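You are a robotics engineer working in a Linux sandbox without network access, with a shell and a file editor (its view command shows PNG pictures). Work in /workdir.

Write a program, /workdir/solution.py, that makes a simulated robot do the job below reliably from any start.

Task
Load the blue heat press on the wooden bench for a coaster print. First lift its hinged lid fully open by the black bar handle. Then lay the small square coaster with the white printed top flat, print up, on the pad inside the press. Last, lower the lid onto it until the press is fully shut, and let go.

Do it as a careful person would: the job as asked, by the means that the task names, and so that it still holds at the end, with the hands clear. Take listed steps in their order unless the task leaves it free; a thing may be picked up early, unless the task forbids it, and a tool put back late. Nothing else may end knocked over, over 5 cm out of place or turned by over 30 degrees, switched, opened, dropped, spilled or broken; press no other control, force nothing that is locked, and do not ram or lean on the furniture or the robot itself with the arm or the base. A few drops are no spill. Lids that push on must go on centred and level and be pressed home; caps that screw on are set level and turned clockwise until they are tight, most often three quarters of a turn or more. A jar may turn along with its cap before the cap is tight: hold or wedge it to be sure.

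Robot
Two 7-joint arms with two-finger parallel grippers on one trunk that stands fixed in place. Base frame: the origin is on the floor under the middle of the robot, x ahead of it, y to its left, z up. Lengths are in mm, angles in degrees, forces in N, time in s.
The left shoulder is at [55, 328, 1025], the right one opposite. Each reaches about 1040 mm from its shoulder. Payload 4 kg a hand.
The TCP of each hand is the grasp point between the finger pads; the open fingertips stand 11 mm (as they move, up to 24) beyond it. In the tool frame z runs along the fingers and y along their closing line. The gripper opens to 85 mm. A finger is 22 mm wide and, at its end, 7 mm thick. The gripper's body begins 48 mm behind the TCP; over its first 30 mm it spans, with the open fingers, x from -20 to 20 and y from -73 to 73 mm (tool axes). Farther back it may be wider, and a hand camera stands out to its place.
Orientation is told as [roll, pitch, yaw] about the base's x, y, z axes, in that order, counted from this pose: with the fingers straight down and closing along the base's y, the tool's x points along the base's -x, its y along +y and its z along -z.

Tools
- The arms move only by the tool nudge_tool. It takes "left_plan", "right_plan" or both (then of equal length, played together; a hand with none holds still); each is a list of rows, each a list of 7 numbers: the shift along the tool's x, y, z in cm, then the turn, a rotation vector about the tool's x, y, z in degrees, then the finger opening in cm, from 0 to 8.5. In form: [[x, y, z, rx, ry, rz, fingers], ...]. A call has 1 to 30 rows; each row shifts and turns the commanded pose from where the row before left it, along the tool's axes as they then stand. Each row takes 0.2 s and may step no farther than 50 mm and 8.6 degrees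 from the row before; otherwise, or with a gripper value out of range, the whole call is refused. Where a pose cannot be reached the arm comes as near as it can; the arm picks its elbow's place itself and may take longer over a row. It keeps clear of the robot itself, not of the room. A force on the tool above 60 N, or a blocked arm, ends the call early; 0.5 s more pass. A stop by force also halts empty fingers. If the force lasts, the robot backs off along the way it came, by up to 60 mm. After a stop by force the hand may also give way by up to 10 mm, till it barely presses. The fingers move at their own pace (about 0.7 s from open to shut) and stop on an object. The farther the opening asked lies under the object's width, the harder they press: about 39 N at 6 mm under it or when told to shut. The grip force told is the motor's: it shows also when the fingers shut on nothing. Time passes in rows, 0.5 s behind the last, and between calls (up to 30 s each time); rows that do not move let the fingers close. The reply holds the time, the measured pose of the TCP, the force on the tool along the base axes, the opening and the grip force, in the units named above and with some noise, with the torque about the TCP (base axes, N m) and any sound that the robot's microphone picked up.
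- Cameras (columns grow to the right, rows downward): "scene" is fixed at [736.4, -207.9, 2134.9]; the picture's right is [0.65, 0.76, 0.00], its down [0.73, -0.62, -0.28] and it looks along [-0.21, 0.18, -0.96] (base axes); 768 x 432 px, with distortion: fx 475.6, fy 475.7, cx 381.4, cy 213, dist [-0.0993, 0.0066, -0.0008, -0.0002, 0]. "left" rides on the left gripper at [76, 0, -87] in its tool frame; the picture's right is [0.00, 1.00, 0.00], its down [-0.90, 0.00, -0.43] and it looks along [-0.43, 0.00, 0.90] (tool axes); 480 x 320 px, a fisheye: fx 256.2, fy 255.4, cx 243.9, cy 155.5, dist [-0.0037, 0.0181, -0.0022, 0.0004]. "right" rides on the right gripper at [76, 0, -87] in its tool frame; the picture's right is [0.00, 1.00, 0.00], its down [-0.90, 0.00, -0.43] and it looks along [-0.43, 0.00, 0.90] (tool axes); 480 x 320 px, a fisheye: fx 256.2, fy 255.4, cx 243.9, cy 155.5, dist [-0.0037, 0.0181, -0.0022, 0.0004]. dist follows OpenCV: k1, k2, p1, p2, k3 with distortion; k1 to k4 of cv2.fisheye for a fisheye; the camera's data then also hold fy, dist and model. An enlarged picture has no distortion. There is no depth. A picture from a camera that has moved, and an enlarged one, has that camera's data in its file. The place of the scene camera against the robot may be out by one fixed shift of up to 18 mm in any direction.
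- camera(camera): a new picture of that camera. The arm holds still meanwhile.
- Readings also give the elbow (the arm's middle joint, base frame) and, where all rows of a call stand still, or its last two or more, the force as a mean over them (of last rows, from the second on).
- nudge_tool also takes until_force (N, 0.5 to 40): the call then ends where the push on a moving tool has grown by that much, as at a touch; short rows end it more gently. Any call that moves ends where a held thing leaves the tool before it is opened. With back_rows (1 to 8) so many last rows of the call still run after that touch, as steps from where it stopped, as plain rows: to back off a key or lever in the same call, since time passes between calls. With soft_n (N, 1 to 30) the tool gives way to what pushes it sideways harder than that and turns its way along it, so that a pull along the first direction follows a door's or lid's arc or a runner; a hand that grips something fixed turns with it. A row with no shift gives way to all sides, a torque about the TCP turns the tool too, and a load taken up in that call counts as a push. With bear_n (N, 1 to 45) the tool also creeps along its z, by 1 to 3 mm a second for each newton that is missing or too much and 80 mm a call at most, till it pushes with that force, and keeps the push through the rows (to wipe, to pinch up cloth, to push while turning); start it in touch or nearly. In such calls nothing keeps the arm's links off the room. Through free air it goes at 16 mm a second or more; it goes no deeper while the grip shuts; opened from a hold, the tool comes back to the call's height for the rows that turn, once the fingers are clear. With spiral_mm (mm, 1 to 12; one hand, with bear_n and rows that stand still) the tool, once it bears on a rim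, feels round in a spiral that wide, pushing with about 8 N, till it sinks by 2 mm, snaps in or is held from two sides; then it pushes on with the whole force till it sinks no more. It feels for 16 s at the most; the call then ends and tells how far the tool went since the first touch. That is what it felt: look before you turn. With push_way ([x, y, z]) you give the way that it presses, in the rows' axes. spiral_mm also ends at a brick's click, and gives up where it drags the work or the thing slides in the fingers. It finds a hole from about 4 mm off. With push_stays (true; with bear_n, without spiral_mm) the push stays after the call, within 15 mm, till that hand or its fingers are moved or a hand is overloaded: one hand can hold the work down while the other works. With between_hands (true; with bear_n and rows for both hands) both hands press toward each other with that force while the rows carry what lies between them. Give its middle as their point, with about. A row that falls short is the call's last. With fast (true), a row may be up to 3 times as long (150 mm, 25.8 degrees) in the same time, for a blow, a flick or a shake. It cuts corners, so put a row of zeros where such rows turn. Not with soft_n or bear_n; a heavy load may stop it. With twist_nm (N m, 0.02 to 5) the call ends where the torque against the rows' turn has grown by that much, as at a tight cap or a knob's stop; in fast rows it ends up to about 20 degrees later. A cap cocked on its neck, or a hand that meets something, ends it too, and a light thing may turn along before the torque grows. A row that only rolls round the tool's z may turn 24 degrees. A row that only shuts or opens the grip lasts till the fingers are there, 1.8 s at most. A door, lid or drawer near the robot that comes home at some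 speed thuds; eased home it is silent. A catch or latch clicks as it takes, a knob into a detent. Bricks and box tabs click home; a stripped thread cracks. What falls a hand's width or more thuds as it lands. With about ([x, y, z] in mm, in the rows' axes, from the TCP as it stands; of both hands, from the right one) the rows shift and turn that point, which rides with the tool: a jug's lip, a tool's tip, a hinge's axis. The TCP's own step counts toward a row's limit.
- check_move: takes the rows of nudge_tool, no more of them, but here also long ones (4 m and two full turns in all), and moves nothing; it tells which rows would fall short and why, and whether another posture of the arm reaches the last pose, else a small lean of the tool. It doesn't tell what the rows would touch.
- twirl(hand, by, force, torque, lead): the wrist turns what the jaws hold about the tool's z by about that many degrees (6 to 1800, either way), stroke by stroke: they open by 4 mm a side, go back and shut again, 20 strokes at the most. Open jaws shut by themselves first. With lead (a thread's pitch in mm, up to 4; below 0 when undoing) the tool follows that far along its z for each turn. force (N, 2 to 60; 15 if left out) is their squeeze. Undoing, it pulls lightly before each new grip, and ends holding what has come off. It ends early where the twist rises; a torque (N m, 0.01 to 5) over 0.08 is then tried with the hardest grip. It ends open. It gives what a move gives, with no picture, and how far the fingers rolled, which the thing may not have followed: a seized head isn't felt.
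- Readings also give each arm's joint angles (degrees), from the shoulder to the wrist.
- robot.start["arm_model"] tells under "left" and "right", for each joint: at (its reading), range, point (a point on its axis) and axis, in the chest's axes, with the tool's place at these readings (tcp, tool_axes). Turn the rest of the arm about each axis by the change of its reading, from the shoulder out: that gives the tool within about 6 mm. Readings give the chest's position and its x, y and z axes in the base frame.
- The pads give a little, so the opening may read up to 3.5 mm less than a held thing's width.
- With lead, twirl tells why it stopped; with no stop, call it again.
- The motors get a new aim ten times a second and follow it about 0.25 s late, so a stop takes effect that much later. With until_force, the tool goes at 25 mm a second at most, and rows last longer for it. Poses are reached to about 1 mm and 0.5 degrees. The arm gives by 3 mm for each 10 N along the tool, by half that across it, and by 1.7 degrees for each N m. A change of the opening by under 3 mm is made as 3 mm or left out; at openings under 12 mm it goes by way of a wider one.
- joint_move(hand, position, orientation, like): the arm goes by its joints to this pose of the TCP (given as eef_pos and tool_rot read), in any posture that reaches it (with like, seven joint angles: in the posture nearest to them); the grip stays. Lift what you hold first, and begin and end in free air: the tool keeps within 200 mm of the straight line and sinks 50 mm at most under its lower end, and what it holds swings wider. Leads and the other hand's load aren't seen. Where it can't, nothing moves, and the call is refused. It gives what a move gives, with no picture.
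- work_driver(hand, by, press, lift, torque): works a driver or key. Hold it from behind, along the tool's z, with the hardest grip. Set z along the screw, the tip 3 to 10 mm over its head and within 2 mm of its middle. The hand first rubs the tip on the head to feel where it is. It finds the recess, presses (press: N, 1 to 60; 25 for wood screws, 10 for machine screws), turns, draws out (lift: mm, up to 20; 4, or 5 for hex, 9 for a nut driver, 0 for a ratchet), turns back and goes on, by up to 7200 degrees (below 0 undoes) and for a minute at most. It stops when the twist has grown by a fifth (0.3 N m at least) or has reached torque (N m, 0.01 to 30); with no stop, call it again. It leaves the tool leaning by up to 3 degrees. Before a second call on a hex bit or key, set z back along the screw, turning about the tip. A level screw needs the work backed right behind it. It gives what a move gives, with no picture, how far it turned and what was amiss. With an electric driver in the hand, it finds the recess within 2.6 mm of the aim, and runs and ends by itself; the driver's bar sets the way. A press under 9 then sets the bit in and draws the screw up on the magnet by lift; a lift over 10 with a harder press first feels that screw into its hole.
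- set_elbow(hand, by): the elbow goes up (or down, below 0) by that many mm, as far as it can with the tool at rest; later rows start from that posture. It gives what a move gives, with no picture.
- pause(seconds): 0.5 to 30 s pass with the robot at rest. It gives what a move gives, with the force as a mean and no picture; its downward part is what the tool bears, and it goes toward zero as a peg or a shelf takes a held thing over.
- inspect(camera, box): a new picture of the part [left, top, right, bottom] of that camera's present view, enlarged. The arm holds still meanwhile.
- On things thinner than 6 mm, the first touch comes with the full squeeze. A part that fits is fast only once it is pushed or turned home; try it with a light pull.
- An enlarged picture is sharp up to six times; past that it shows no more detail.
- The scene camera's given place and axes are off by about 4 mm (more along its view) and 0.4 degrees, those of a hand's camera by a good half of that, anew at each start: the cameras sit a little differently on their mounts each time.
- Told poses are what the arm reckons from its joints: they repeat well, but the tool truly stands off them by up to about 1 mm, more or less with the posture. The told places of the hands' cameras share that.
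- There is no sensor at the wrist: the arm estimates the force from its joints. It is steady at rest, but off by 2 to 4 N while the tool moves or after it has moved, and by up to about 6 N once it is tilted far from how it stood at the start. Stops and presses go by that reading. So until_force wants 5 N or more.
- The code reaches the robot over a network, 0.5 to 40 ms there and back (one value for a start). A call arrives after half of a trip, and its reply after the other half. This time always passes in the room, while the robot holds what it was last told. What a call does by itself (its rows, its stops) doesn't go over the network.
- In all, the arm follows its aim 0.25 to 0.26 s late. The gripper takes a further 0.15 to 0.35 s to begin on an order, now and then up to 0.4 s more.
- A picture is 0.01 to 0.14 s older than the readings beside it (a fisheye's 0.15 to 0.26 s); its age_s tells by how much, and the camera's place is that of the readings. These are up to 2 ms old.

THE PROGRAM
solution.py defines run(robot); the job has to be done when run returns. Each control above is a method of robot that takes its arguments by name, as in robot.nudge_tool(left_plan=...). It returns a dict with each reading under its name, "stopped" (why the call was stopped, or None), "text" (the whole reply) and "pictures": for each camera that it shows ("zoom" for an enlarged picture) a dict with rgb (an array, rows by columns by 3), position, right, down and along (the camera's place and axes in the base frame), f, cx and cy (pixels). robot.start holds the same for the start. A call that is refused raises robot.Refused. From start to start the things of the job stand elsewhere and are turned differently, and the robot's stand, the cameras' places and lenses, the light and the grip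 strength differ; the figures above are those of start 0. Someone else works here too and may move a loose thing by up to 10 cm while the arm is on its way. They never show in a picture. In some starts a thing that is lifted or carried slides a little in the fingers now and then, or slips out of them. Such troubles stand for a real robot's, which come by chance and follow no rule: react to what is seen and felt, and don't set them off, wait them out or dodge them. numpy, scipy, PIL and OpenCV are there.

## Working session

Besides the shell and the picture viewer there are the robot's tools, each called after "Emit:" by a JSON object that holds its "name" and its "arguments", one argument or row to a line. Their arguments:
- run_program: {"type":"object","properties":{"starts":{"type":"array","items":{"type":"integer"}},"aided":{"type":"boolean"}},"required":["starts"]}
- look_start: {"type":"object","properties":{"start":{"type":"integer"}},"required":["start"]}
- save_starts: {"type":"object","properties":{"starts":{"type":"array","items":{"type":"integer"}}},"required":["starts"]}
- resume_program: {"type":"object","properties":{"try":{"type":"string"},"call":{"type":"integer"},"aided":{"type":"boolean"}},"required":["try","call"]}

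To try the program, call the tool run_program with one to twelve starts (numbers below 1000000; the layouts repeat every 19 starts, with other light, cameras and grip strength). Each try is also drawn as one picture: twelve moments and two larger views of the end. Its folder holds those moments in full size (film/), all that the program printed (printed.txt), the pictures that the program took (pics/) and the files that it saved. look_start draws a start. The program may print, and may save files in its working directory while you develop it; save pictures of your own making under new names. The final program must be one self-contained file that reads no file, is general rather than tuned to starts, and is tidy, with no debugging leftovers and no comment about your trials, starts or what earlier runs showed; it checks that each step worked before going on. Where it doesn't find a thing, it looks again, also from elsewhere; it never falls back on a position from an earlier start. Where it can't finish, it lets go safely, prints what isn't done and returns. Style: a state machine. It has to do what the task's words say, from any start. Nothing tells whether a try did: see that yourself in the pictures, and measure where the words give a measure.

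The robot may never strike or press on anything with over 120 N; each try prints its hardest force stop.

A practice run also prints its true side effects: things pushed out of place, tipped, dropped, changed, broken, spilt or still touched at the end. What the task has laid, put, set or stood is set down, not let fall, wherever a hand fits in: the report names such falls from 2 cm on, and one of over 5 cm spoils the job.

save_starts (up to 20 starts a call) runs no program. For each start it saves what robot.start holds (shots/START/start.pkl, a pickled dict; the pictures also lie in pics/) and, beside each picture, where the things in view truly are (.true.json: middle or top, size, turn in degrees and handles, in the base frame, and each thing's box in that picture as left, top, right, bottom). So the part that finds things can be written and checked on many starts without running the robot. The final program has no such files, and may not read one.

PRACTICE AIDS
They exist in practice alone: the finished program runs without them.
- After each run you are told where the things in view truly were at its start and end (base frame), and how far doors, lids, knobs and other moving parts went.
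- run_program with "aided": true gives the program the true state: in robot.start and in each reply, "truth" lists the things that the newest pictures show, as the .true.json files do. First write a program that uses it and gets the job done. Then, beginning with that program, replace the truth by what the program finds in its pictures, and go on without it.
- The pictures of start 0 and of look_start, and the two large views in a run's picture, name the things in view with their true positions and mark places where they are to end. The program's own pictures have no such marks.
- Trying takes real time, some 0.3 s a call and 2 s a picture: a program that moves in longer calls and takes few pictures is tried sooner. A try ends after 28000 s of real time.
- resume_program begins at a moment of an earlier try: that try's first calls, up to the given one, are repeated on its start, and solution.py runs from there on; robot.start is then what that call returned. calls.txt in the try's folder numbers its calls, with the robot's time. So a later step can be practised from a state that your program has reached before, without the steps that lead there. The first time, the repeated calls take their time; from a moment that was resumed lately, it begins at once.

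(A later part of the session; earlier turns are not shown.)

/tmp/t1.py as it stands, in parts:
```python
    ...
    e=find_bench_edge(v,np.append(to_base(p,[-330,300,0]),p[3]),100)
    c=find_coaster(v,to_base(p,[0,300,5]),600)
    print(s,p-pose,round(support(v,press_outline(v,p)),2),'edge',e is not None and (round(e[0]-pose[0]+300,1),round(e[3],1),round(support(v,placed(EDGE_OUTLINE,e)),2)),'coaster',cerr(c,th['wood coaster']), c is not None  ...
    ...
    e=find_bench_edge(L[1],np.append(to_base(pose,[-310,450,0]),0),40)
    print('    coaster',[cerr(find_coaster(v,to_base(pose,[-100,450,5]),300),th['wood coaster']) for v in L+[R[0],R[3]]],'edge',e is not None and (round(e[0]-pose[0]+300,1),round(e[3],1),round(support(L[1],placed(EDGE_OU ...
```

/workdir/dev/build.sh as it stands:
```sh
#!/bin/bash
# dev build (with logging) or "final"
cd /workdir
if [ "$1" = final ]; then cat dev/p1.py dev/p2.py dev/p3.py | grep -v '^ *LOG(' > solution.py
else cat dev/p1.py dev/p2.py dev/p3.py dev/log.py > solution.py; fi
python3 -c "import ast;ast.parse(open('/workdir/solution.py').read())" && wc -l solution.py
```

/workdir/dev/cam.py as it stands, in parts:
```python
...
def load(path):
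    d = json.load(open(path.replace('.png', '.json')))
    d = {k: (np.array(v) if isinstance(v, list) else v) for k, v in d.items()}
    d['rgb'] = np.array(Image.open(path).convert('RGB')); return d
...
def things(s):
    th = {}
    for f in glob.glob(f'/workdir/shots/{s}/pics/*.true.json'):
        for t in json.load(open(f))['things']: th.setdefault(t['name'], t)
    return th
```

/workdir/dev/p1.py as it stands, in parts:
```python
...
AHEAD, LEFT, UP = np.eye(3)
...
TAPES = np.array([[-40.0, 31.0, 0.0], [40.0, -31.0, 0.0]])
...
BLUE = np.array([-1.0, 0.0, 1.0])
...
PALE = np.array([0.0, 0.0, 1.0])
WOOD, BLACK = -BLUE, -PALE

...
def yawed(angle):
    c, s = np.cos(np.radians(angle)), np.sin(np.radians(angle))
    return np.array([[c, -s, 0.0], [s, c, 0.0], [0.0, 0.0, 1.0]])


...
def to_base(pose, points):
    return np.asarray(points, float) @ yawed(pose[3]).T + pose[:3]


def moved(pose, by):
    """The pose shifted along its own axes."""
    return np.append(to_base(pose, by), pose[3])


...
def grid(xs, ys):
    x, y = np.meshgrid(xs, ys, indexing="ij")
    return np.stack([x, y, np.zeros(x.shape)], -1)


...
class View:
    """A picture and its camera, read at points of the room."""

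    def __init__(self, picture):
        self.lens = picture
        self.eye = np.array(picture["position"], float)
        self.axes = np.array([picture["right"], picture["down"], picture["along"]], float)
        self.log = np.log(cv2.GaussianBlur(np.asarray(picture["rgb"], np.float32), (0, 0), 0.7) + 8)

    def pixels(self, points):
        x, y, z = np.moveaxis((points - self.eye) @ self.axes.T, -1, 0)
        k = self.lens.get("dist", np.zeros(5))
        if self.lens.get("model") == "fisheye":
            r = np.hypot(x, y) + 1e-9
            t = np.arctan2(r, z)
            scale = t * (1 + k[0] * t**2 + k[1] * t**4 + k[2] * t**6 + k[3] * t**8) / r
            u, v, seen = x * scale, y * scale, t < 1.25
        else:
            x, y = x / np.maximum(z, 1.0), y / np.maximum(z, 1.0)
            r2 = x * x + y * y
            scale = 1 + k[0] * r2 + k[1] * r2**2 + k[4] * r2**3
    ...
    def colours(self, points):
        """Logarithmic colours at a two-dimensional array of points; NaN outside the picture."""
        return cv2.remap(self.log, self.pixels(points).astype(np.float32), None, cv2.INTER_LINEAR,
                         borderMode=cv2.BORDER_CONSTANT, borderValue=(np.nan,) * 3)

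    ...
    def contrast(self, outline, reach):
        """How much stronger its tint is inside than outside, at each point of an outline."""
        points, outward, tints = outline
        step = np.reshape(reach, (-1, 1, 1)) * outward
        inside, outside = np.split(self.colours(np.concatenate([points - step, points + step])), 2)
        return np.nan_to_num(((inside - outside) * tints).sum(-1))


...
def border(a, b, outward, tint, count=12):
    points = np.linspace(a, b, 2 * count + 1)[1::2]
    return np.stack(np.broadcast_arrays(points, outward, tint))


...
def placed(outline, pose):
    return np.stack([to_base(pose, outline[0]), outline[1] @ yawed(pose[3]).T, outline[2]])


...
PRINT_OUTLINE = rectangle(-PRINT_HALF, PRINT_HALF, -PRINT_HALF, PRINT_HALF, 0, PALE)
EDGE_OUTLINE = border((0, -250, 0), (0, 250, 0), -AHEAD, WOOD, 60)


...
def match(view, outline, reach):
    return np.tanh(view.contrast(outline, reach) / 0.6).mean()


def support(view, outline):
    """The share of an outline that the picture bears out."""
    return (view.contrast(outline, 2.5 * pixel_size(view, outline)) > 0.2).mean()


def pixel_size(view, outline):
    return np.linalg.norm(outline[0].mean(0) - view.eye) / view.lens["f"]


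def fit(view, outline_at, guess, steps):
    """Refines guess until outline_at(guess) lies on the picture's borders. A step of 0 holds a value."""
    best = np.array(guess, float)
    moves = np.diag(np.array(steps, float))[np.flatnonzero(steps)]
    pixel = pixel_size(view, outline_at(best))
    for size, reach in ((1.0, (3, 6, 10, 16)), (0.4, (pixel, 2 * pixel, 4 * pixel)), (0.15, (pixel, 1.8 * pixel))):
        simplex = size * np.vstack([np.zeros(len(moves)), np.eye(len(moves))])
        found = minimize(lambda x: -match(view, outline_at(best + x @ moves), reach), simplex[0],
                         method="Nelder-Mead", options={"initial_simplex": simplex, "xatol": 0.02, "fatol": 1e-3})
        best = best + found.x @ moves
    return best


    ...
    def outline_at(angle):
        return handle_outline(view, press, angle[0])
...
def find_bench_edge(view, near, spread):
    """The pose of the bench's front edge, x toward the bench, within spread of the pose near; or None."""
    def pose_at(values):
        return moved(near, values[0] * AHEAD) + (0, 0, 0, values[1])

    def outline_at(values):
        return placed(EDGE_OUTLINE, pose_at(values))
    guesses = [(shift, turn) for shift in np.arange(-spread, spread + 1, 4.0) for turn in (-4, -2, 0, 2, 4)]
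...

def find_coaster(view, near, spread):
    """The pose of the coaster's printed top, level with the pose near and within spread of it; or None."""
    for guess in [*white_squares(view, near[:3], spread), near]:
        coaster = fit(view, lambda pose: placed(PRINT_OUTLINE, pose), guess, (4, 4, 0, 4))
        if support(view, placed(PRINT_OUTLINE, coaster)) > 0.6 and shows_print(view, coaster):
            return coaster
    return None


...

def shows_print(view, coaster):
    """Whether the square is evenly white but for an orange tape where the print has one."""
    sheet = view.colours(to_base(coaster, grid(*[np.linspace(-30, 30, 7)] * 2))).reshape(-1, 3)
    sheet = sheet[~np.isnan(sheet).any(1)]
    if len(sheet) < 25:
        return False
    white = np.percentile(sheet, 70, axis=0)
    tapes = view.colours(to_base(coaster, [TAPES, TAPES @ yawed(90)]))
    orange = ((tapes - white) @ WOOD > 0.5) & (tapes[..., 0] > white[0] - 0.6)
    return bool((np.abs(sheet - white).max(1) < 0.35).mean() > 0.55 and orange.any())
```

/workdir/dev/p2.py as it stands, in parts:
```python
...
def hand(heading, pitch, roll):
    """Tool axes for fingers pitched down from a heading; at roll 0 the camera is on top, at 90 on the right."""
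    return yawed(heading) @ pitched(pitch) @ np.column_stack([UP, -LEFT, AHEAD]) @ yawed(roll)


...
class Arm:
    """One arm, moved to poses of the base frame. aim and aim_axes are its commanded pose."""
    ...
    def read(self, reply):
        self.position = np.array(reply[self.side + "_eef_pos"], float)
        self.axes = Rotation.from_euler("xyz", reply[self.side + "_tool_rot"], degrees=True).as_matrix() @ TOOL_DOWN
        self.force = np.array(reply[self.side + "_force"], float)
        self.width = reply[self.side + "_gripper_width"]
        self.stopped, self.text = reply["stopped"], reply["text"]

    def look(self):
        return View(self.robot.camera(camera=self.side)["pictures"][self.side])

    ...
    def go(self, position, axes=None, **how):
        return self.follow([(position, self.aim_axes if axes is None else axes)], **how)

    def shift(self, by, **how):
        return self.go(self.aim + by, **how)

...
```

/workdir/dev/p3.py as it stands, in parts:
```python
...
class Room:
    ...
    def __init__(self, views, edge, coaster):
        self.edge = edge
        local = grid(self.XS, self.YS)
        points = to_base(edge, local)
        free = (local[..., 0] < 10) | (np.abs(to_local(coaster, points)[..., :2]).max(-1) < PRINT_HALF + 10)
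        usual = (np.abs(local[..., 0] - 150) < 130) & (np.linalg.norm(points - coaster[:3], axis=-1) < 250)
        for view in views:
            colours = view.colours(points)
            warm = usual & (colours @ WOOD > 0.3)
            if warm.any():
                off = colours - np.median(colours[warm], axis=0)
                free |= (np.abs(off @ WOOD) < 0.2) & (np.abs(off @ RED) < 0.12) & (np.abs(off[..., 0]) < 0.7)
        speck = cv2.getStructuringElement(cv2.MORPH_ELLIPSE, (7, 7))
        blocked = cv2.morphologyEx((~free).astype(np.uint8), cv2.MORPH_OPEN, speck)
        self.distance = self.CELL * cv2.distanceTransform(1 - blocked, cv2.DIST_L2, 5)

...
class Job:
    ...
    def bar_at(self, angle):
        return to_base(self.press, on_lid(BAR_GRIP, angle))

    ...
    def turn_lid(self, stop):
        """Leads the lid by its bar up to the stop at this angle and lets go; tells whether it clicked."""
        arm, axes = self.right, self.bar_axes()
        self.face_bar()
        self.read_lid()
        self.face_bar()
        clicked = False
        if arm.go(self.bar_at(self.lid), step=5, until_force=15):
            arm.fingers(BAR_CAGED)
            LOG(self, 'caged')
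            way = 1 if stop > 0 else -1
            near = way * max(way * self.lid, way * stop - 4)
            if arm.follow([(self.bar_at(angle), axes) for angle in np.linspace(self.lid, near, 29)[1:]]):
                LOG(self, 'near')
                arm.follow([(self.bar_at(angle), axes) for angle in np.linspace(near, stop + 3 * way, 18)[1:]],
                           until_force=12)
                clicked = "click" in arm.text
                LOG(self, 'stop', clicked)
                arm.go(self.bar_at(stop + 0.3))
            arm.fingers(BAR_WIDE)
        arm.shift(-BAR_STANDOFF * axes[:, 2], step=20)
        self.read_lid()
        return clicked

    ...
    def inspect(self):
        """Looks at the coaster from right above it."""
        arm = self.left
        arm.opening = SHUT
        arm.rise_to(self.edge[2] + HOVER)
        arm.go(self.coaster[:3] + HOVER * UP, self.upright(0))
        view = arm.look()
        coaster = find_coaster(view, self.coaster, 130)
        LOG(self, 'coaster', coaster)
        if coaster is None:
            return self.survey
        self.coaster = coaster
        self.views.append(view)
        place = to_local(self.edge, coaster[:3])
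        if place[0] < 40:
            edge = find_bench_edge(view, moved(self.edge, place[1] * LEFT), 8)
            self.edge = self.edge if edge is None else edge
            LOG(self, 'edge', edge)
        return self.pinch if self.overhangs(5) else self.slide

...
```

View /tmp/m1.png

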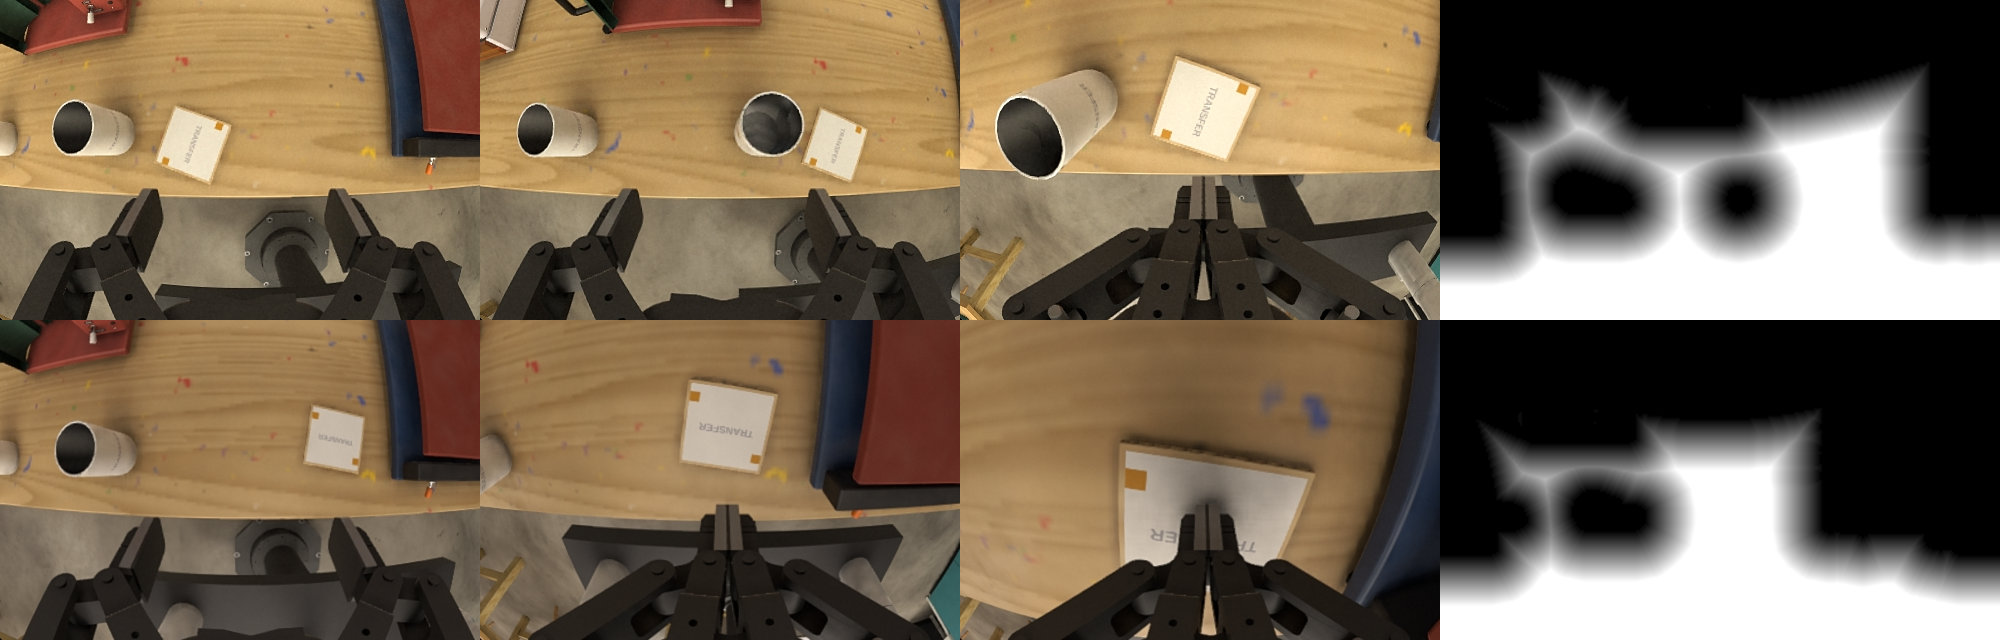

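```bash
cd /workdir; python3 - <<'E'
s=open('dev/p1.py').read()
s=s.replace('''    def __init__(self, picture):
''','''    def __init__(self, picture, opening=None):
''')
s=s.replace('''0.7) + 8)

''','''0.7) + 8)
        if opening is not None:
            self.blank_fingers(opening)

    def blank_fingers(self, opening):
        """Blanks what a hand's own fingers and knuckles cover in its camera's picture."""
        rows, columns = np.indices(self.log.shape[:2])
        aside = np.abs(columns - self.lens["cx"]) / self.lens["f"]
        below = (rows - self.lens["cy"]) / self.lens["f"]
        inner, outer = (opening / 2 - 4) / 125, (opening / 2 + 16) / 115
        self.log[(aside > inner) & ((below > 0.26) | ((below > 0.08) & (aside < outer)))] = np.nan

''',1)
s=s.replace('''        """Logarithmic colours at a two-dimensional array of points; NaN outside the picture."""''','''        """Logarithmic colours at a two-dimensional array of points; NaN where nothing is seen."""''')
s=s.replace("return np.nan_to_num(((inside - outside) * tints).sum(-1))","return ((inside - outside) * tints).sum(-1)")
s=s.replace("return np.tanh(view.contrast(outline, reach) / 0.6).mean()","return np.tanh(np.nan_to_num(view.contrast(outline, reach)) / 0.6).mean()")
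s=s.replace('''    """The share of an outline that the picture bears out."""
    return (view.contrast(outline, 2.5 * pixel_size(view, outline)) > 0.2).mean()
''','''    """The share of an outline's part in view that the picture bears out; 0 if too little is in view."""
    contrast = view.contrast(outline, 2.5 * pixel_size(view, outline))
    seen = ~np.isnan(contrast)
    return (contrast[seen] > 0.2).mean() if seen.mean() > 0.33 else 0.0
''')
s=s.replace("WOOD, BLACK = -BLUE, -PALE","WARM, BLACK = -BLUE, -PALE\nWOOD = np.array([1.5, 0.0, -0.7])")
a=s.index('def shows_print')
s=s[:a]+'''def shows_print(view, coaster):
    """Whether the square is evenly white, with an orange tape where the print has one in view."""
    sheet = view.colours(to_base(coaster, grid(*[np.linspace(-32, 32, 9)] * 2))).reshape(-1, 3)
    sheet = sheet[~np.isnan(sheet).any(1)]
    if len(sheet) < 15:
        return False
    white = np.percentile(sheet, 70, axis=0)
    plain = (np.abs((sheet - white) @ WARM) < 0.2) & ((sheet - white) @ PALE > -0.6)
    tapes = view.colours(to_base(coaster, [TAPES, TAPES @ yawed(90)])) - white
    orange = (tapes @ WARM > 0.5) & (tapes[..., 0] > -0.6)
    return plain.mean() > 0.7 and (orange.any() or np.isnan(tapes).all((1, 2)).any())
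'''
open('dev/p1.py','w').write(s)
s=open('dev/p2.py').read()
s=s.replace('["pictures"][self.side])','["pictures"][self.side], self.width)')
open('dev/p2.py','w').write(s)
s=open('dev/p3.py').read()
s=s.replace("colours @ WOOD","colours @ WARM").replace("off @ WOOD","off @ WARM")
s=s.replace('''                arm.go(self.bar_at(stop + 0.3))
''','')
s=s.replace("np.linspace(near, stop + 3 * way, 18)[1:]","np.linspace(near, stop + 4.5 * way, 22)[1:]")
s=s.replace("moved(self.edge, place[1] * LEFT), 8)","moved(self.edge, place[1] * LEFT), 12)")
open('dev/p3.py','w').write(s)
E
sed -i 's/to_base(p,\[0,300,5\]),600/moved(p,[0,300,5]),600/; s/to_base(pose,\[-100,450,5\]),300/moved(pose,[-100,450,5]),300/' /tmp/t1.py
python3 /tmp/t1.py 2>&1 | sed 's/np.float64//g; s/array//g' | cut -c1-170 | grep -v angles | awk 'NR%3==1 || /None/ || NR>19'
cat > /tmp/t3.py <<'E'
import sys; sys.path.insert(0,'dev')
import cam, glob
from p1 import *
np.set_printoptions(suppress=True,precision=1)
for s,c,e in ((0,[541,315,902,70],455),(4,[487,34,905,81],355)):
    fs=sorted(glob.glob(f'runs/012_start{s}/pics/*_left.png'))[1:7]
    for f in fs:
        p=cam.load(f); v=View(p,85 if p['position'][2]>1250 else 0)
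        r=find_coaster(v,np.array(c,float)+[3,3,0,3],60); g=find_bench_edge(v,np.array([e-5,v.eye[1],900,0]),60)
        print(f[-12:],v.eye,r,r is not None and round(support(v,placed(PRINT_OUTLINE,r)),2),g,g is not None and round(support(v,placed(EDGE_OUTLINE,g)),2))
E
python3 /tmp/t3.py; dev/build.sh
```

```text
0 [-5.8 -5.4 28.7 -0.6] 0.8 edge ((2.1), (-0.1), (1.0)) coaster [ -4.5 -11.2  -0. ] 0.94 1.4 0.3
3 [ 5.  -7.5 -5.7  0. ] 0.99 edge ((10.1), (-0.2), (1.0)) coaster [ 6.4 -4.6  0.1] 0.94 1.0 0.2
6 [ -3.  -18.6 -14.2  -0.2] 0.88 edge ((2.7), (-0.3), (0.95)) coaster [ -1.1 -15.8   0.2] 0.94 1.0 0.2
9 [ 3.4 -2.9 -0.4  0.7] 1.0 edge ((4.6), (0.4), (1.0)) coaster [ 1.5 -2.6  0.4] 0.94 1.4 0.3
12 [  0.6  -5.6 -12.4  -0.5] 0.85 edge ((4.1), (0.2), (1.0)) coaster [-0.7 -3.8  1.1] 0.94 1.2 0.2
15 [ -7.7 -13.3  -1.6   0.4] 0.82 edge ((-1.9), (-0.1), (0.95)) coaster [ -5.5 -12.4   0.1] 0.96 1.3 0.3
18 [  2.7  11.1 -21.5   0.9] 0.96 edge ((4.6), (0.3), (0.93)) coaster [1.  8.9 0.1] 0.94 1.2 0.3
0 [ 1.6  2.5 -3.3  0.4] 0.94 [ 0.5  1.4 -2.4  0.2] 0.93 pad [ 0.2  4.9 -3.3 -0.2] 1.0
    coaster [([ 0.4, -1.5,  0.9]), ([ 0.5, -1.8,  1. ]), ([ 2.1, -2.4, -0.4]), ([ 0.3,  2. , -0.9])] edge ((6.2), (0.0), (1.0))
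2 [ 1.4  3.3 -4.   1. ] 0.95 [ 0.5  0.9 -2.2  0.5] 0.93 pad [-0.4  3.6 -4.   0. ] 1.0
    coaster [([ 1.9, -2.7,  0.4]), ([ 2.1, -1.2,  0.3]), None, ([-3.2, -3.5, -0.3])] edge ((1.6), (0.1), (1.0))
6 [1.3 1.5 1.7 0.4] 0.92 [-2.1  4.1  1.3  1.2] 0.93 pad [ 0.8  1.6  1.7 -0.4] 1.0
    coaster [([ 1.2, -1. ,  0.6]), ([-2.5,  3.7, -0. ]), None, ([ 4.2,  4.2, -0.3])] edge ((2.9), (-0.5), (0.93))
10 [ 1.   1.   0.8 -0.3] 0.93 [-1.6  0.3  3.   0.1] 0.93 pad [0.5 2.5 0.8 0. ] 0.95
    coaster [([ 2.6, -1.6,  0.4]), ([ 1.9, -2.3,  0.4]), ([ 3.7,  4.1, -0.9]), ([ 0.8,  5.4, -1. ])] edge ((5.8), (-0.2), (1.0))
13 [ 0.1 -4.8 -0.5 -0.3] 0.94 [-1.2 -2.6  2.9  0.1] 0.93 pad [-0.6 -2.4 -0.5 -0.1] 0.98
    coaster [([ 2.4, -1.2,  0.9]), ([1.7, 0.6, 0.9]), ([ 2.1, -1.8, -0.9]), ([ 0.1, -1.2, -0.6])] edge ((6.1), (0.2), (1.0))
14 [ 1.   1.5 -3.8  0. ] 0.94 [ 0.7 -2.1 -1.4 -0.5] 0.93 pad [ 0.6 -1.  -3.8 -0.4] 0.96
    coaster [([3.1, 0.5, 1.6]), ([-3.2, -0.7,  1.3]), ([ 0.3,  0.3, -0.6]), ([ 4.1, -0.2, -0.8])] edge ((2.2), (0.5), (1.0))
032_left.png [ 528.7  236.  1297.6] [545.3 316.4 902.   71.3] 0.94 [459.1 236.  900.    0. ] 1.0
035_left.png [ 530.5  503.5 1296.4] [544.8 315.5 902.   71. ] 0.93 [459.1 503.5 900.   -0.1] 1.0
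037_left.png [ 620.6  313.9 1177.3] [543.8 314.4 902.   70.3] 0.94 [460.8 313.9 900.   -0.3] 0.88
043_left.png [ 635.3  313.2 1015.2] [545.4 314.3 902.   69.7] 1.0 None False
048_left.png [ 620.4  314.9 1177.9] [541.7 314.9 902.   70. ] 0.96 [458.2 314.9 900.   -0.1] 0.9
054_left.png [ 633.2  315.2 1015.1] [545.4 314.5 902.   69.4] 0.96 None False
032_left.png [ 429.2  182.8 1302.6] [485.   33.7 905.   81.6] 0.94 [353.9 182.8 900.   -0.3] 1.0
034_left.png [ 560.1   35.6 1184.2] [484.7  32.6 905.   82.1] 0.92 [335.5  35.6 900.   -0.2] 1.0
041_left.png [ 576.8   32.3 1014.6] [486.4  30.7 905.   84.1] 0.84 None False
045_left.png [ 561.5   32.8 1182.6] [481.8  33.2 905.   82.1] 0.94 [335.   32.8 900.   -0.1] 1.0
052_left.png [ 575.1   32.9 1014.6] [488.2  30.5 905.   80.7] 0.92 None False
056_left.png [ 558.5   33.5 1185.1] [484.1  32.4 905.   82.1] 0.94 [333.9  33.5 900.   -0.1] 1.0
905 solution.py
```

```bash
cd /workdir; python3 - <<'E'
s=open('dev/p1.py').read()
s=s.replace('''def fit(view, outline_at, guess, steps):
    """Refines guess until outline_at(guess) lies on the picture's borders. A step of 0 holds a value."""''','''def fit(view, outline_at, guess, steps, close=False):
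    """Refines guess until outline_at(guess) lies on the picture's borders. A step of 0 holds a value."""''')
s=s.replace('''    for size, reach in ((1.0, (3, 6, 10, 16)), (0.4, (pixel, 2 * pixel, 4 * pixel)), (0.15, (pixel, 1.8 * pixel))):
''','''    stages = [(1.0, (3, 6, 10, 16)), (0.4, (pixel, 2 * pixel, 4 * pixel)), (0.15, (pixel, 1.8 * pixel))]
    for size, reach in stages[1:] if close else stages:
''')
s=s.replace("EDGE_OUTLINE = border((0, -250, 0), (0, 250, 0), -AHEAD, WOOD, 60)\n","")
a=s.index("    def outline_at(values):\n        return placed(EDGE"); b=s.index("def find_coaster")
s=s[:a]+'''    def outline_at(values, tint=WOOD):
        return placed(border(-250 * LEFT, 250 * LEFT, -AHEAD, tint, 60), pose_at(values))
    guesses = [(shift, turn) for shift in np.arange(-spread, spread + 1, 3.0) for turn in range(-4, 5)]
    guess = max(guesses, key=lambda values: match(view, outline_at(values, WARM), (4, 8, 12)))
    values = fit(view, outline_at, guess, (3, 1), close=True)
    return pose_at(values) if support(view, outline_at(values)) > 0.5 else None


'''+s[b:]
open('dev/p1.py','w').write(s)
E
sed -i 's/^from p1 import \*/&\nEDGE_OUTLINE=border(-250*LEFT,250*LEFT,-AHEAD,WOOD,60)/' /tmp/t3.py /tmp/t1.py; python3 /tmp/t3.py; dev/build.sh
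```

```text
032_left.png [ 528.7  236.  1297.6] [545.3 316.4 902.   71.3] 0.94 [459.1 236.  900.    0. ] 1.0
035_left.png [ 530.5  503.5 1296.4] [544.8 315.5 902.   71. ] 0.93 [459.1 503.5 900.   -0.1] 1.0
037_left.png [ 620.6  313.9 1177.3] [543.8 314.4 902.   70.3] 0.94 [460.8 313.9 900.   -0.3] 0.88
043_left.png [ 635.3  313.2 1015.2] [545.4 314.3 902.   69.7] 1.0 None False
048_left.png [ 620.4  314.9 1177.9] [541.7 314.9 902.   70. ] 0.96 [458.1 314.9 900.   -0.1] 0.9
054_left.png [ 633.2  315.2 1015.1] [545.4 314.5 902.   69.4] 0.96 None False
032_left.png [ 429.2  182.8 1302.6] [485.   33.7 905.   81.6] 0.94 [353.9 182.8 900.   -0.3] 1.0
034_left.png [ 560.1   35.6 1184.2] [484.7  32.6 905.   82.1] 0.92 [354.7  35.6 900.   -0.2] 1.0
041_left.png [ 576.8   32.3 1014.6] [486.4  30.7 905.   84.1] 0.84 None False
045_left.png [ 561.5   32.8 1182.6] [481.8  33.2 905.   82.1] 0.94 [351.9  32.8 900.   -0.2] 1.0
052_left.png [ 575.1   32.9 1014.6] [488.2  30.5 905.   80.7] 0.92 None False
056_left.png [ 558.5   33.5 1185.1] [484.1  32.4 905.   82.1] 0.94 [353.7  33.5 900.   -0.2] 1.0
905 solution.py
```

Emit:
{"name": "run_program", "arguments": {
  "starts": [0,4]
}}

```text
start 0: the program ran to its end; ended at 225 s after 122 calls; force stops 0; side effects: none; picture: runs/013_start0/film.png
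truly, at the start (base frame, mm): heat press lid middle [712.0, -200.0, 1024.0], turned to -0.0 degrees (shut 0.0, open 60.0); wood coaster middle [541.0, 315.0, 902.0], turned 160.0 degrees; steel tumbler middle [560.0, 450.0, 965.0], turned 0.0 degrees; heat press power switch middle [503.0, -80.0, 948.0], turned to -20.0 degrees (shut -20.0, open 20.0); heat press middle [750.0, -200.0, 975.0], turned -90.0 degrees
truly, at the end (base frame, mm): heat press lid middle [712.0, -200.0, 1025.0], turned to 0.1 degrees (shut 0.0, open 60.0); wood coaster middle [700.0, -201.0, 994.0], turned 129.0 degrees; heat press pad top [700.0, -200.0, 992.0], turned -90.0 degrees; heat press power switch middle [503.0, -80.0, 948.0], turned to -20.0 degrees (shut -20.0, open 20.0); steel tumbler middle [554.0, 471.0, 965.0], turned 5.0 degrees; heat press middle [750.0, -200.0, 975.0], turned -90.0 degrees
truly, parts that move: heat press lid turns from 0 (shut) to 60 (open) degrees: -0 at the start, -0 to 60 on the way, 0.1 at the end; heat press power switch turns from -20 (shut) to 20 (open) degrees: -20 at the start, -20 to -20 on the way, -20 at the end; tumbler press power switch turns from -20 (shut) to 20 (open) degrees: -20 at the start, -20 to -20 on the way, -20 at the end; resin cabinet top drawer slides from 0 (shut) to 380 (open) mm: 0 at the start, 0 to 0 on the way, 0 at the end
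Done: the coaster lies on the pad and the press is shut.
get_ready locate_press measure_hinge open_lid check_pad survey inspect slide inspect pinch carry lay withdraw check_pad centre check_pad shut_lid shut_lid shut_lid shut_lid shut_lid shut_lid

start 4: the program ran to its end; ended at 175 s after 85 calls; force stops 0; side effects: none; picture: runs/013_start4/film.png
truly, at the start (base frame, mm): heat press lid middle [612.0, -250.0, 1024.0], turned to -0.0 degrees (shut 0.0, open 60.0); wood coaster middle [487.0, 34.0, 902.0], turned 81.0 degrees; steel tumbler middle [460.0, 400.0, 965.0], turned 0.0 degrees; heat press power switch middle [403.0, -130.0, 948.0], turned to -20.0 degrees (shut -20.0, open 20.0); heat press middle [650.0, -250.0, 975.0], turned -90.0 degrees; tumbler press power switch middle [663.0, 445.0, 959.0], turned to -20.0 degrees (shut -20.0, open 20.0); steel tumbler middle [460.0, 700.0, 965.0], turned 0.0 degrees; tumbler press middle [740.0, 532.0, 975.0], turned -90.0 degrees
truly, at the end (base frame, mm): heat press lid middle [612.0, -250.0, 1025.0], turned to 0.1 degrees (shut 0.0, open 60.0); wood coaster middle [600.0, -245.0, 994.0], turned 55.0 degrees; heat press pad top [600.0, -250.0, 992.0], turned -90.0 degrees; steel tumbler middle [457.0, 407.0, 965.0], turned 8.0 degrees; heat press power switch middle [403.0, -130.0, 948.0], turned to -20.0 degrees (shut -20.0, open 20.0); heat press middle [650.0, -250.0, 975.0], turned -90.0 degrees; tumbler press power switch middle [663.0, 445.0, 959.0], turned to -20.0 degrees (shut -20.0, open 20.0)
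truly, parts that move: heat press lid turns from 0 (shut) to 60 (open) degrees: -0 at the start, -0 to 60 on the way, 0.1 at the end; heat press power switch turns from -20 (shut) to 20 (open) degrees: -20 at the start, -20 to -20 on the way, -20 at the end; tumbler press power switch turns from -20 (shut) to 20 (open) degrees: -20 at the start, -20 to -20 on the way, -20 at the end; resin cabinet top drawer slides from 0 (shut) to 380 (open) mm: 0 at the start, 0 to 0 on the way, 0 at the end
Done: the coaster lies on the pad and the press is shut.
get_ready locate_press measure_hinge open_lid check_pad survey inspect slide inspect pinch carry lay withdraw check_pad centre check_pad shut_lid
```

```bash
cd /workdir; sed -n '/^survey/,$p' runs/013_start0/log.txt | grep -v 'the force on the tool changed by as much as was asked;' | cut -c1-175 | head -64
```

```text
survey | t60 r p[482 -177 1244] F[1 1 0] w85.2 q[-58 -10 -72 82 0 67 -17] 
edge [458.5 234.2 895.8 -0.1] coaster [544.7 315.7 900.8 71.2] | t62 l p[496 235 1185] F[0 1 0] w85.2 q[-3 2 -21 85 8 70 -19] 
inspect | t62 l p[496 235 1185] F[0 1 0] w85.2 q[-3 2 -21 85 8 70 -19] 
coaster [542.8 314.4 900.8 70.8] | t66 l p[544 315 1091] F[0 -1 -1] w0.0 q[-8 25 -16 67 7 89 -7] 
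slide | t66 l p[544 315 1091] F[0 -1 -1] w0.0 q[-8 25 -16 67 7 89 -7] 
yaw 0 [36.0 128.0 38.0 60.0 92.8] | t66 l p[544 315 1091] F[0 -1 -1] w0.0 q[-8 25 -16 67 7 89 -7] 
touch 904.3 | t72 l p[558 314 928] F[-3 0 5] w0.0 q[-7 32 -14 86 8 63 -8] 
coaster [545.3 314.7 900.8 69.6] | t72 l p[558 314 928] F[-3 0 5] w0.0 q[-7 32 -14 86 8 63 -8] 
leg [-75.7 -0.5 -0.0] offset [12.7 -0.9 0.0] | t72 l p[558 314 928] F[-3 0 5] w0.0 q[-7 32 -14 86 8 63 -8] 
coaster [472.4 313.8 904.3 69.8] | t74 l p[484 314 929] F[2 1 5] w0.0 q[-8 24 -14 101 7 56 -9] 
leg [-2.8 0.4 -0.0] offset [11.7 0.0 0.0] | t74 l p[484 314 929] F[2 1 5] w0.0 q[-8 24 -14 101 7 56 -9] 
coaster [470.2 313.3 904.3 69.7] | t75 l p[482 314 928] F[1 0 5] w0.0 q[-8 23 -14 101 7 56 -9] 
inspect | t76 l p[479 314 938] F[0 0 -1] w0.0 q[-8 22 -15 101 7 58 -8] 
coaster [465.4 314.8 904.3 71.2] | t78 l p[470 314 1095] F[-1 0 0] w0.0 q[-9 14 -15 81 3 85 -6] 
edge [456.7 314.8 899.3 -0.1] | t78 l p[470 314 1095] F[-1 0 0] w0.0 q[-9 14 -15 81 3 85 -6] 
pinch | t78 l p[470 314 1095] F[-1 0 0] w0.0 q[-9 14 -15 81 3 85 -6] 
swung | t88 l p[396 425 1232] F[0 0 -2] w30.0 q[-89 30 -41 100 -60 103 -148] 
seen [464.6 311.7 904.3 69.8] | t89 l p[396 424 1042] F[-2 1 0] w30.0 q[-84 51 -34 110 -47 86 -125] 
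standoff | t92 l p[396 425 902] F[-1 1 -2] w30.0 q[-80 69 -28 106 -41 78 -114] 
in | t95 l p[429 352 902] F[-1 1 -1] w30.0 q[-74 70 -32 114 -49 66 -108] 
carry | t97 l p[429 352 902] F[-1 1 -1] w4.8 q[-74 70 -32 114 -49 66 -108] 
leg | t98 l p[430 352 922] F[-2 0 -3] w4.8 q[-75 67 -33 115 -49 67 -110] 
leg | t100 l p[430 352 1115] F[1 0 -1] w4.8 q[-82 40 -44 116 -58 81 -130] 
leg | t104 l p[687 10 1114] F[-1 0 -2] w4.8 q[-16 63 -42 61 -59 68 -158] 
leg | t106 l p[688 11 1022] F[0 0 -2] w4.8 q[-16 71 -42 63 -57 66 -149] 
lay | t106 l p[688 11 1022] F[0 0 -2] w4.8 q[-16 71 -42 63 -57 66 -149] 
pad [751.9 -196.2 899.3 0.0] | t106 r p[482 -177 1245] F[-1 2 0] w85.2 q[-58 -10 -72 82 0 67 -17] 
in hand [704.9 -36.2 1023.8 45.0] | t106 r p[482 -177 1245] F[-1 2 0] w85.2 q[-58 -10 -72 82 0 67 -17] 
down 23.2 | t110 l p[686 -7 994] F[-1 -1 0] w4.8 q[-15 73 -42 63 -58 65 -146] 
withdraw | t113 l p[686 72 994] F[0 -1 -2] w22.0 q[-21 73 -40 63 -56 72 -147] 
back | t117 l p[373 335 1230] F[-2 0 -1] w22.0 q[-76 34 -48 97 -53 107 -150] 
check_pad | t127 l p[373 336 1280] F[0 2 0] w22.0 q[-9 -14 -4 80 -3 89 4] 
pad [752.1 -196.2 899.3 -0.2] | t128 r p[482 -177 1245] F[0 1 0] w85.2 q[-58 -10 -72 82 0 67 -17] 
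on pad [702.7 -54.9 996.3 45.4] | t128 r p[482 -177 1245] F[0 1 0] w85.2 q[-58 -10 -72 82 0 67 -17] 
centre | t128 r p[482 -177 1245] F[0 1 0] w85.2 q[-58 -10 -72 82 0 67 -17] 
touch 996.1 | t136 r p[691 -71 1022] F[0 2 6] w0.0 q[-122 -43 -121 76 -36 45 -1] 
coaster [703.8 -56.1 996.3 44.3] | t136 r p[691 -71 1022] F[0 2 6] w0.0 q[-122 -43 -121 76 -36 45 -1] 
coaster [707.9 -186.9 996.3 40.3] | t140 r p[690 -209 1022] F[0 3 6] w0.0 q[-135 -34 -126 88 -40 38 19] 
coaster [704.8 -197.2 996.3 40.2] | t141 r p[687 -220 1022] F[0 4 6] w0.0 q[-135 -33 -126 90 -40 37 21] 
check_pad | t144 r p[624 -222 1121] F[-1 2 1] w0.0 q[-122 -22 -114 88 -27 48 11] 
pad [750.1 -197.5 899.3 0.1] | t146 r p[482 -179 1245] F[1 2 0] w85.2 q[-60 -12 -71 82 -4 68 -13] 
on pad [699.5 -198.6 996.3 39.4] | t146 r p[482 -179 1245] F[1 2 0] w85.2 q[-60 -12 -71 82 -4 68 -13] 
shut_lid | t146 r p[482 -179 1245] F[1 2 0] w85.2 q[-60 -12 -71 82 -4 68 -13] 
lid 59.49 | t151 r p[738 -239 1402] F[2 2 0] w82.4 q[-7 25 -45 40 43 66 16] 
lid 59.89 | t158 r p[714 -239 1419] F[0 4 0] w82.4 q[-8 22 -44 40 40 68 18] 
shut_lid | t158 r p[714 -239 1419] F[0 4 0] w82.4 q[-8 22 -44 40 40 68 18] 
lid 60.04 | t162 r p[740 -237 1400] F[2 2 -1] w82.4 q[-6 25 -44 40 43 66 16] 
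lid 60.11 | t168 r p[716 -237 1421] F[0 2 0] w82.4 q[-7 22 -44 40 40 68 18] 
shut_lid | t168 r p[716 -237 1421] F[0 2 0] w82.4 q[-7 22 -44 40 40 68 18] 
lid 60.25 | t172 r p[741 -238 1403] F[2 2 -1] w82.4 q[-6 25 -43 40 43 66 16] 
lid 60.05 | t179 r p[717 -238 1421] F[1 3 0] w82.4 q[-6 22 -43 40 40 68 18] 
shut_lid | t179 r p[717 -238 1421] F[1 3 0] w82.4 q[-6 22 -43 40 40 68 18] 
lid 60.3 | t184 r p[741 -238 1402] F[2 3 0] w82.4 q[-6 25 -42 40 42 66 17] 
lid 60.11 | t190 r p[719 -239 1421] F[1 3 1] w82.4 q[-6 23 -42 38 39 68 19] 
shut_lid | t190 r p[719 -239 1421] F[1 3 1] w82.4 q[-6 23 -42 38 39 68 19] 
lid 60.98 | t194 r p[742 -233 1401] F[0 2 1] w82.4 q[-5 25 -43 40 43 66 16] 
lid 59.93 | t201 r p[722 -237 1422] F[1 2 1] w82.4 q[-5 23 -42 38 40 69 18] 
shut_lid | t201 r p[722 -237 1422] F[1 2 1] w82.4 q[-5 23 -42 38 40 69 18] 
lid 60.42 | t204 r p[739 -238 1403] F[1 4 1] w82.4 q[-6 24 -41 40 41 65 18] 
caged | t211 r p[818 -237 1355] F[-1 4 -1] w63.6 q[-1 35 -38 32 43 62 20] 
near | t217 r p[608 -239 1128] F[0 2 -3] w63.6 q[-10 5 -30 115 79 18 -46] 
stop True | t220 r p[603 -238 1111] F[2 4 2] w63.6 q[-9 6 -29 118 94 19 -62] stopped in row 15 (right hand): the force on the tool changed by as mu
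lid 0.15 | t223 r p[526 -239 1158] F[2 4 0] w82.4 q[-4 -10 -23 121 50 18 -22] 
```

View /workdir/runs/013_start0/film.png

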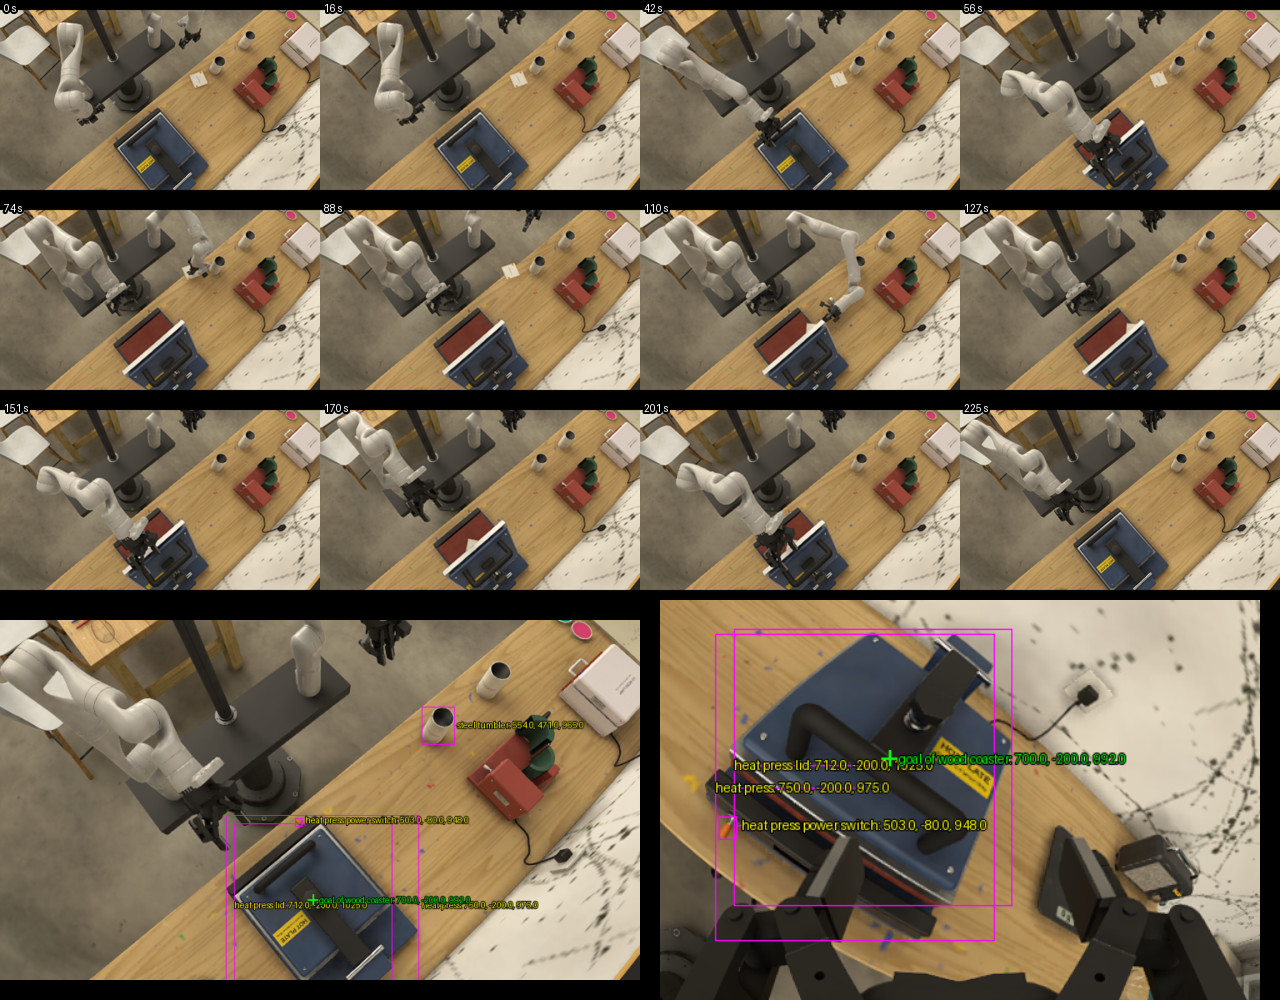

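```bash
cd /workdir; ls runs/013_start0/film; ls runs/013_start0/pics | grep png | tr '\n' ' '; sed -n 44,100p runs/013_start0/calls.txt | cut -c1-130 | head -50; python3 - <<'E'
from PIL import Image
import glob
fs=sorted(glob.glob('/workdir/runs/013_start0/film/*.png'))
ims=[Image.open(f).convert('RGB').crop((330,0,650,300)).resize((480,450),Image.LANCZOS) for f in fs[4:8]]
M=Image.new('RGB',(1920,450))
for i,m in enumerate(ims): M.paste(m,(480*i,0))
M.save('/tmp/o.png')
E
```

```text
00_0s.png
01_16s.png
02_42s.png
03_56s.png
04_74s.png
05_88s.png
06_110s.png
07_127s.png
08_151s.png
09_170s.png
10_201s.png
11_225s.png
000_left.png 000_right.png 000_scene.png 009_right.png 012_right.png 014_right.png 025_right.png 028_right.png 031_left.png 033_left.png 039_left.png 042_left.png 044_left.png 048_left.png 054_left.png 065_right.png 079_right.png 085_right.png 087_right.png 089_right.png 094_right.png 098_right.png 102_right.png 106_right.png 110_right.png 114_right.png 119_right.png 122_right.png 127_right.png 130_right.png 135_right.png 138_right.png 147_right.png 44 95.2 s nudge_tool
45 96.6 s nudge_tool
46 97.7 s nudge_tool
47 99.8 s nudge_tool
48 104.0 s nudge_tool
49 105.5 s nudge_tool
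50 106.3 s nudge_tool
51 106.3 s camera
52 107.2 s nudge_tool
53 108.3 s nudge_tool
54 109.8 s nudge_tool
55 111.0 s nudge_tool
56 112.7 s nudge_tool
57 114.5 s nudge_tool
58 117.3 s nudge_tool
59 118.3 s nudge_tool
60 127.1 s joint_move
61 127.8 s nudge_tool
62 127.9 s camera
63 130.2 s nudge_tool
64 132.1 s nudge_tool
65 135.0 s nudge_tool
66 135.7 s nudge_tool
67 135.7 s camera
68 140.0 s nudge_tool
69 140.0 s camera
70 141.0 s nudge_tool
71 141.1 s camera
72 143.0 s nudge_tool
73 144.2 s nudge_tool
74 145.9 s nudge_tool
75 145.9 s camera
76 148.0 s nudge_tool
77 150.7 s nudge_tool
78 150.7 s camera
79 152.3 s nudge_tool
80 156.1 s nudge_tool
81 157.6 s nudge_tool
82 157.7 s camera
83 159.5 s nudge_tool
84 161.5 s nudge_tool
85 161.6 s camera
86 162.4 s nudge_tool
87 166.1 s nudge_tool
88 167.7 s nudge_tool
89 167.7 s camera
90 169.7 s nudge_tool
91 172.3 s nudge_tool
92 172.3 s camera
93 173.9 s nudge_tool
```

View /tmp/o.png

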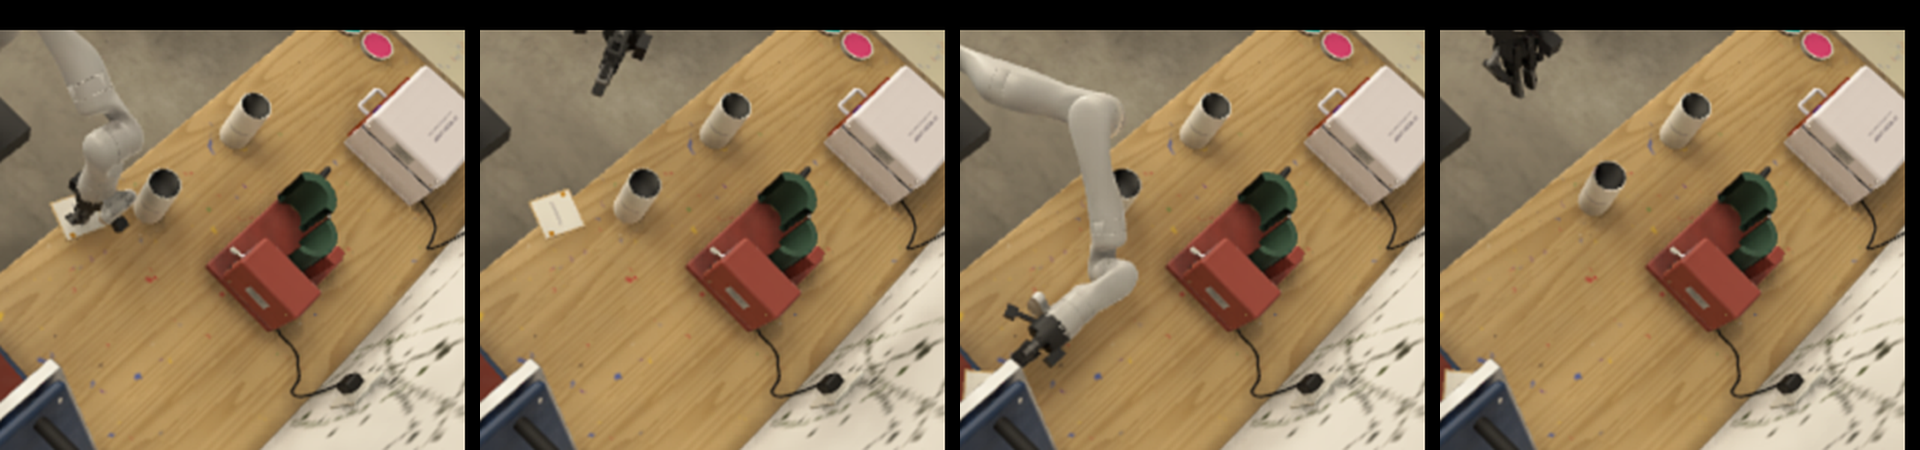

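```bash
cd /workdir; cat > dev/e10.py <<'E'


def run(robot):
    R = Arm(robot, 'right')
    p0, A = R.position, hand(0, 32, -40)
    print(p0)
    def q(tag):
        r = robot.pause(seconds=0.5); F = np.array(r['right_force']); M = np.array(r['right_moment'])
        print(tag, R.position.round(1), 'Ftool', ((F - F0) @ A).round(1), 'Mtool', ((M - M0) @ A).round(2), R.stopped and R.stopped[:20])
    r = robot.pause(seconds=0.5); F0 = np.array(r['right_force']); M0 = np.array(r['right_moment'])
    n = np.cross(A[:, 2], LEFT)
    for w, d in ((82, 0), (78, 0), (74, 0), (82, 4), (82, -4), (85, 4)):
        R.opening = w
        R.go(p0 + 40 * A[:, 2] + d * n, A)
        R.shift(50 * A[:, 2], step=2.5, until_force=12); q((w, d))
        if R.stopped: R.shift(3 * A[:, 2]); q('  more')
        R.go(p0 + 30 * A[:, 2] + d * n, A)
E
cat dev/p1.py dev/p2.py dev/e10.py > solution.py
cat > dev/clear.py <<'E'
# least distance from the left arm's link axes to the tumbler's top, per logged line
import sys, re; sys.path.insert(0,'/workdir/dev')
import numpy as np, kin, cam
for d in sys.argv[1:]:
    s=int(d.rstrip('/').split('start')[-1]); pv=cam.things(s%19)['heat press lid']['pivot']; T=np.array([pv[0]-360,pv[1]+650])
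    out=[]
    for l in open(d+'/log.txt'):
        m=re.search(r'\| t(\d+) l .* q\[(.*?)\]',l)
        if not m: continue
        P,Q,pts=kin.fk('left',np.array(m[2].split(),float),True)
        best=[]
        for a,b in ((pts[3],pts[5]),(pts[5],P-100*Q[:,2])):
            X=np.linspace(a,b,40); h=np.maximum(np.linalg.norm(X[:,:2]-T,axis=1)-36,0); v=np.maximum(X[:,2]-1030,0); best.append(np.hypot(h,v).min())
        out.append((round(min(best)),l.split()[0],m[1],'fore' if best[0]<best[1] else 'hand',pts[3].round().tolist()))
    print(d,sorted(out)[:3])
E
python3 dev/clear.py runs/013_start0 runs/013_start4
```

```text
runs/013_start0 [(23, 'withdraw', '113', 'fore', [432.0, 480.0, 1152.0]), (61, 'down', '110', 'fore', [446.0, 441.0, 1152.0]), (69, 'lay', '106', 'fore', [439.0, 446.0, 1166.0])]
runs/013_start4 [(37, 'withdraw', '118', 'fore', [404.0, 522.0, 1173.0]), (51, 'down', '115', 'fore', [432.0, 474.0, 1160.0]), (75, 'lay', '109', 'fore', [420.0, 477.0, 1187.0])]
```

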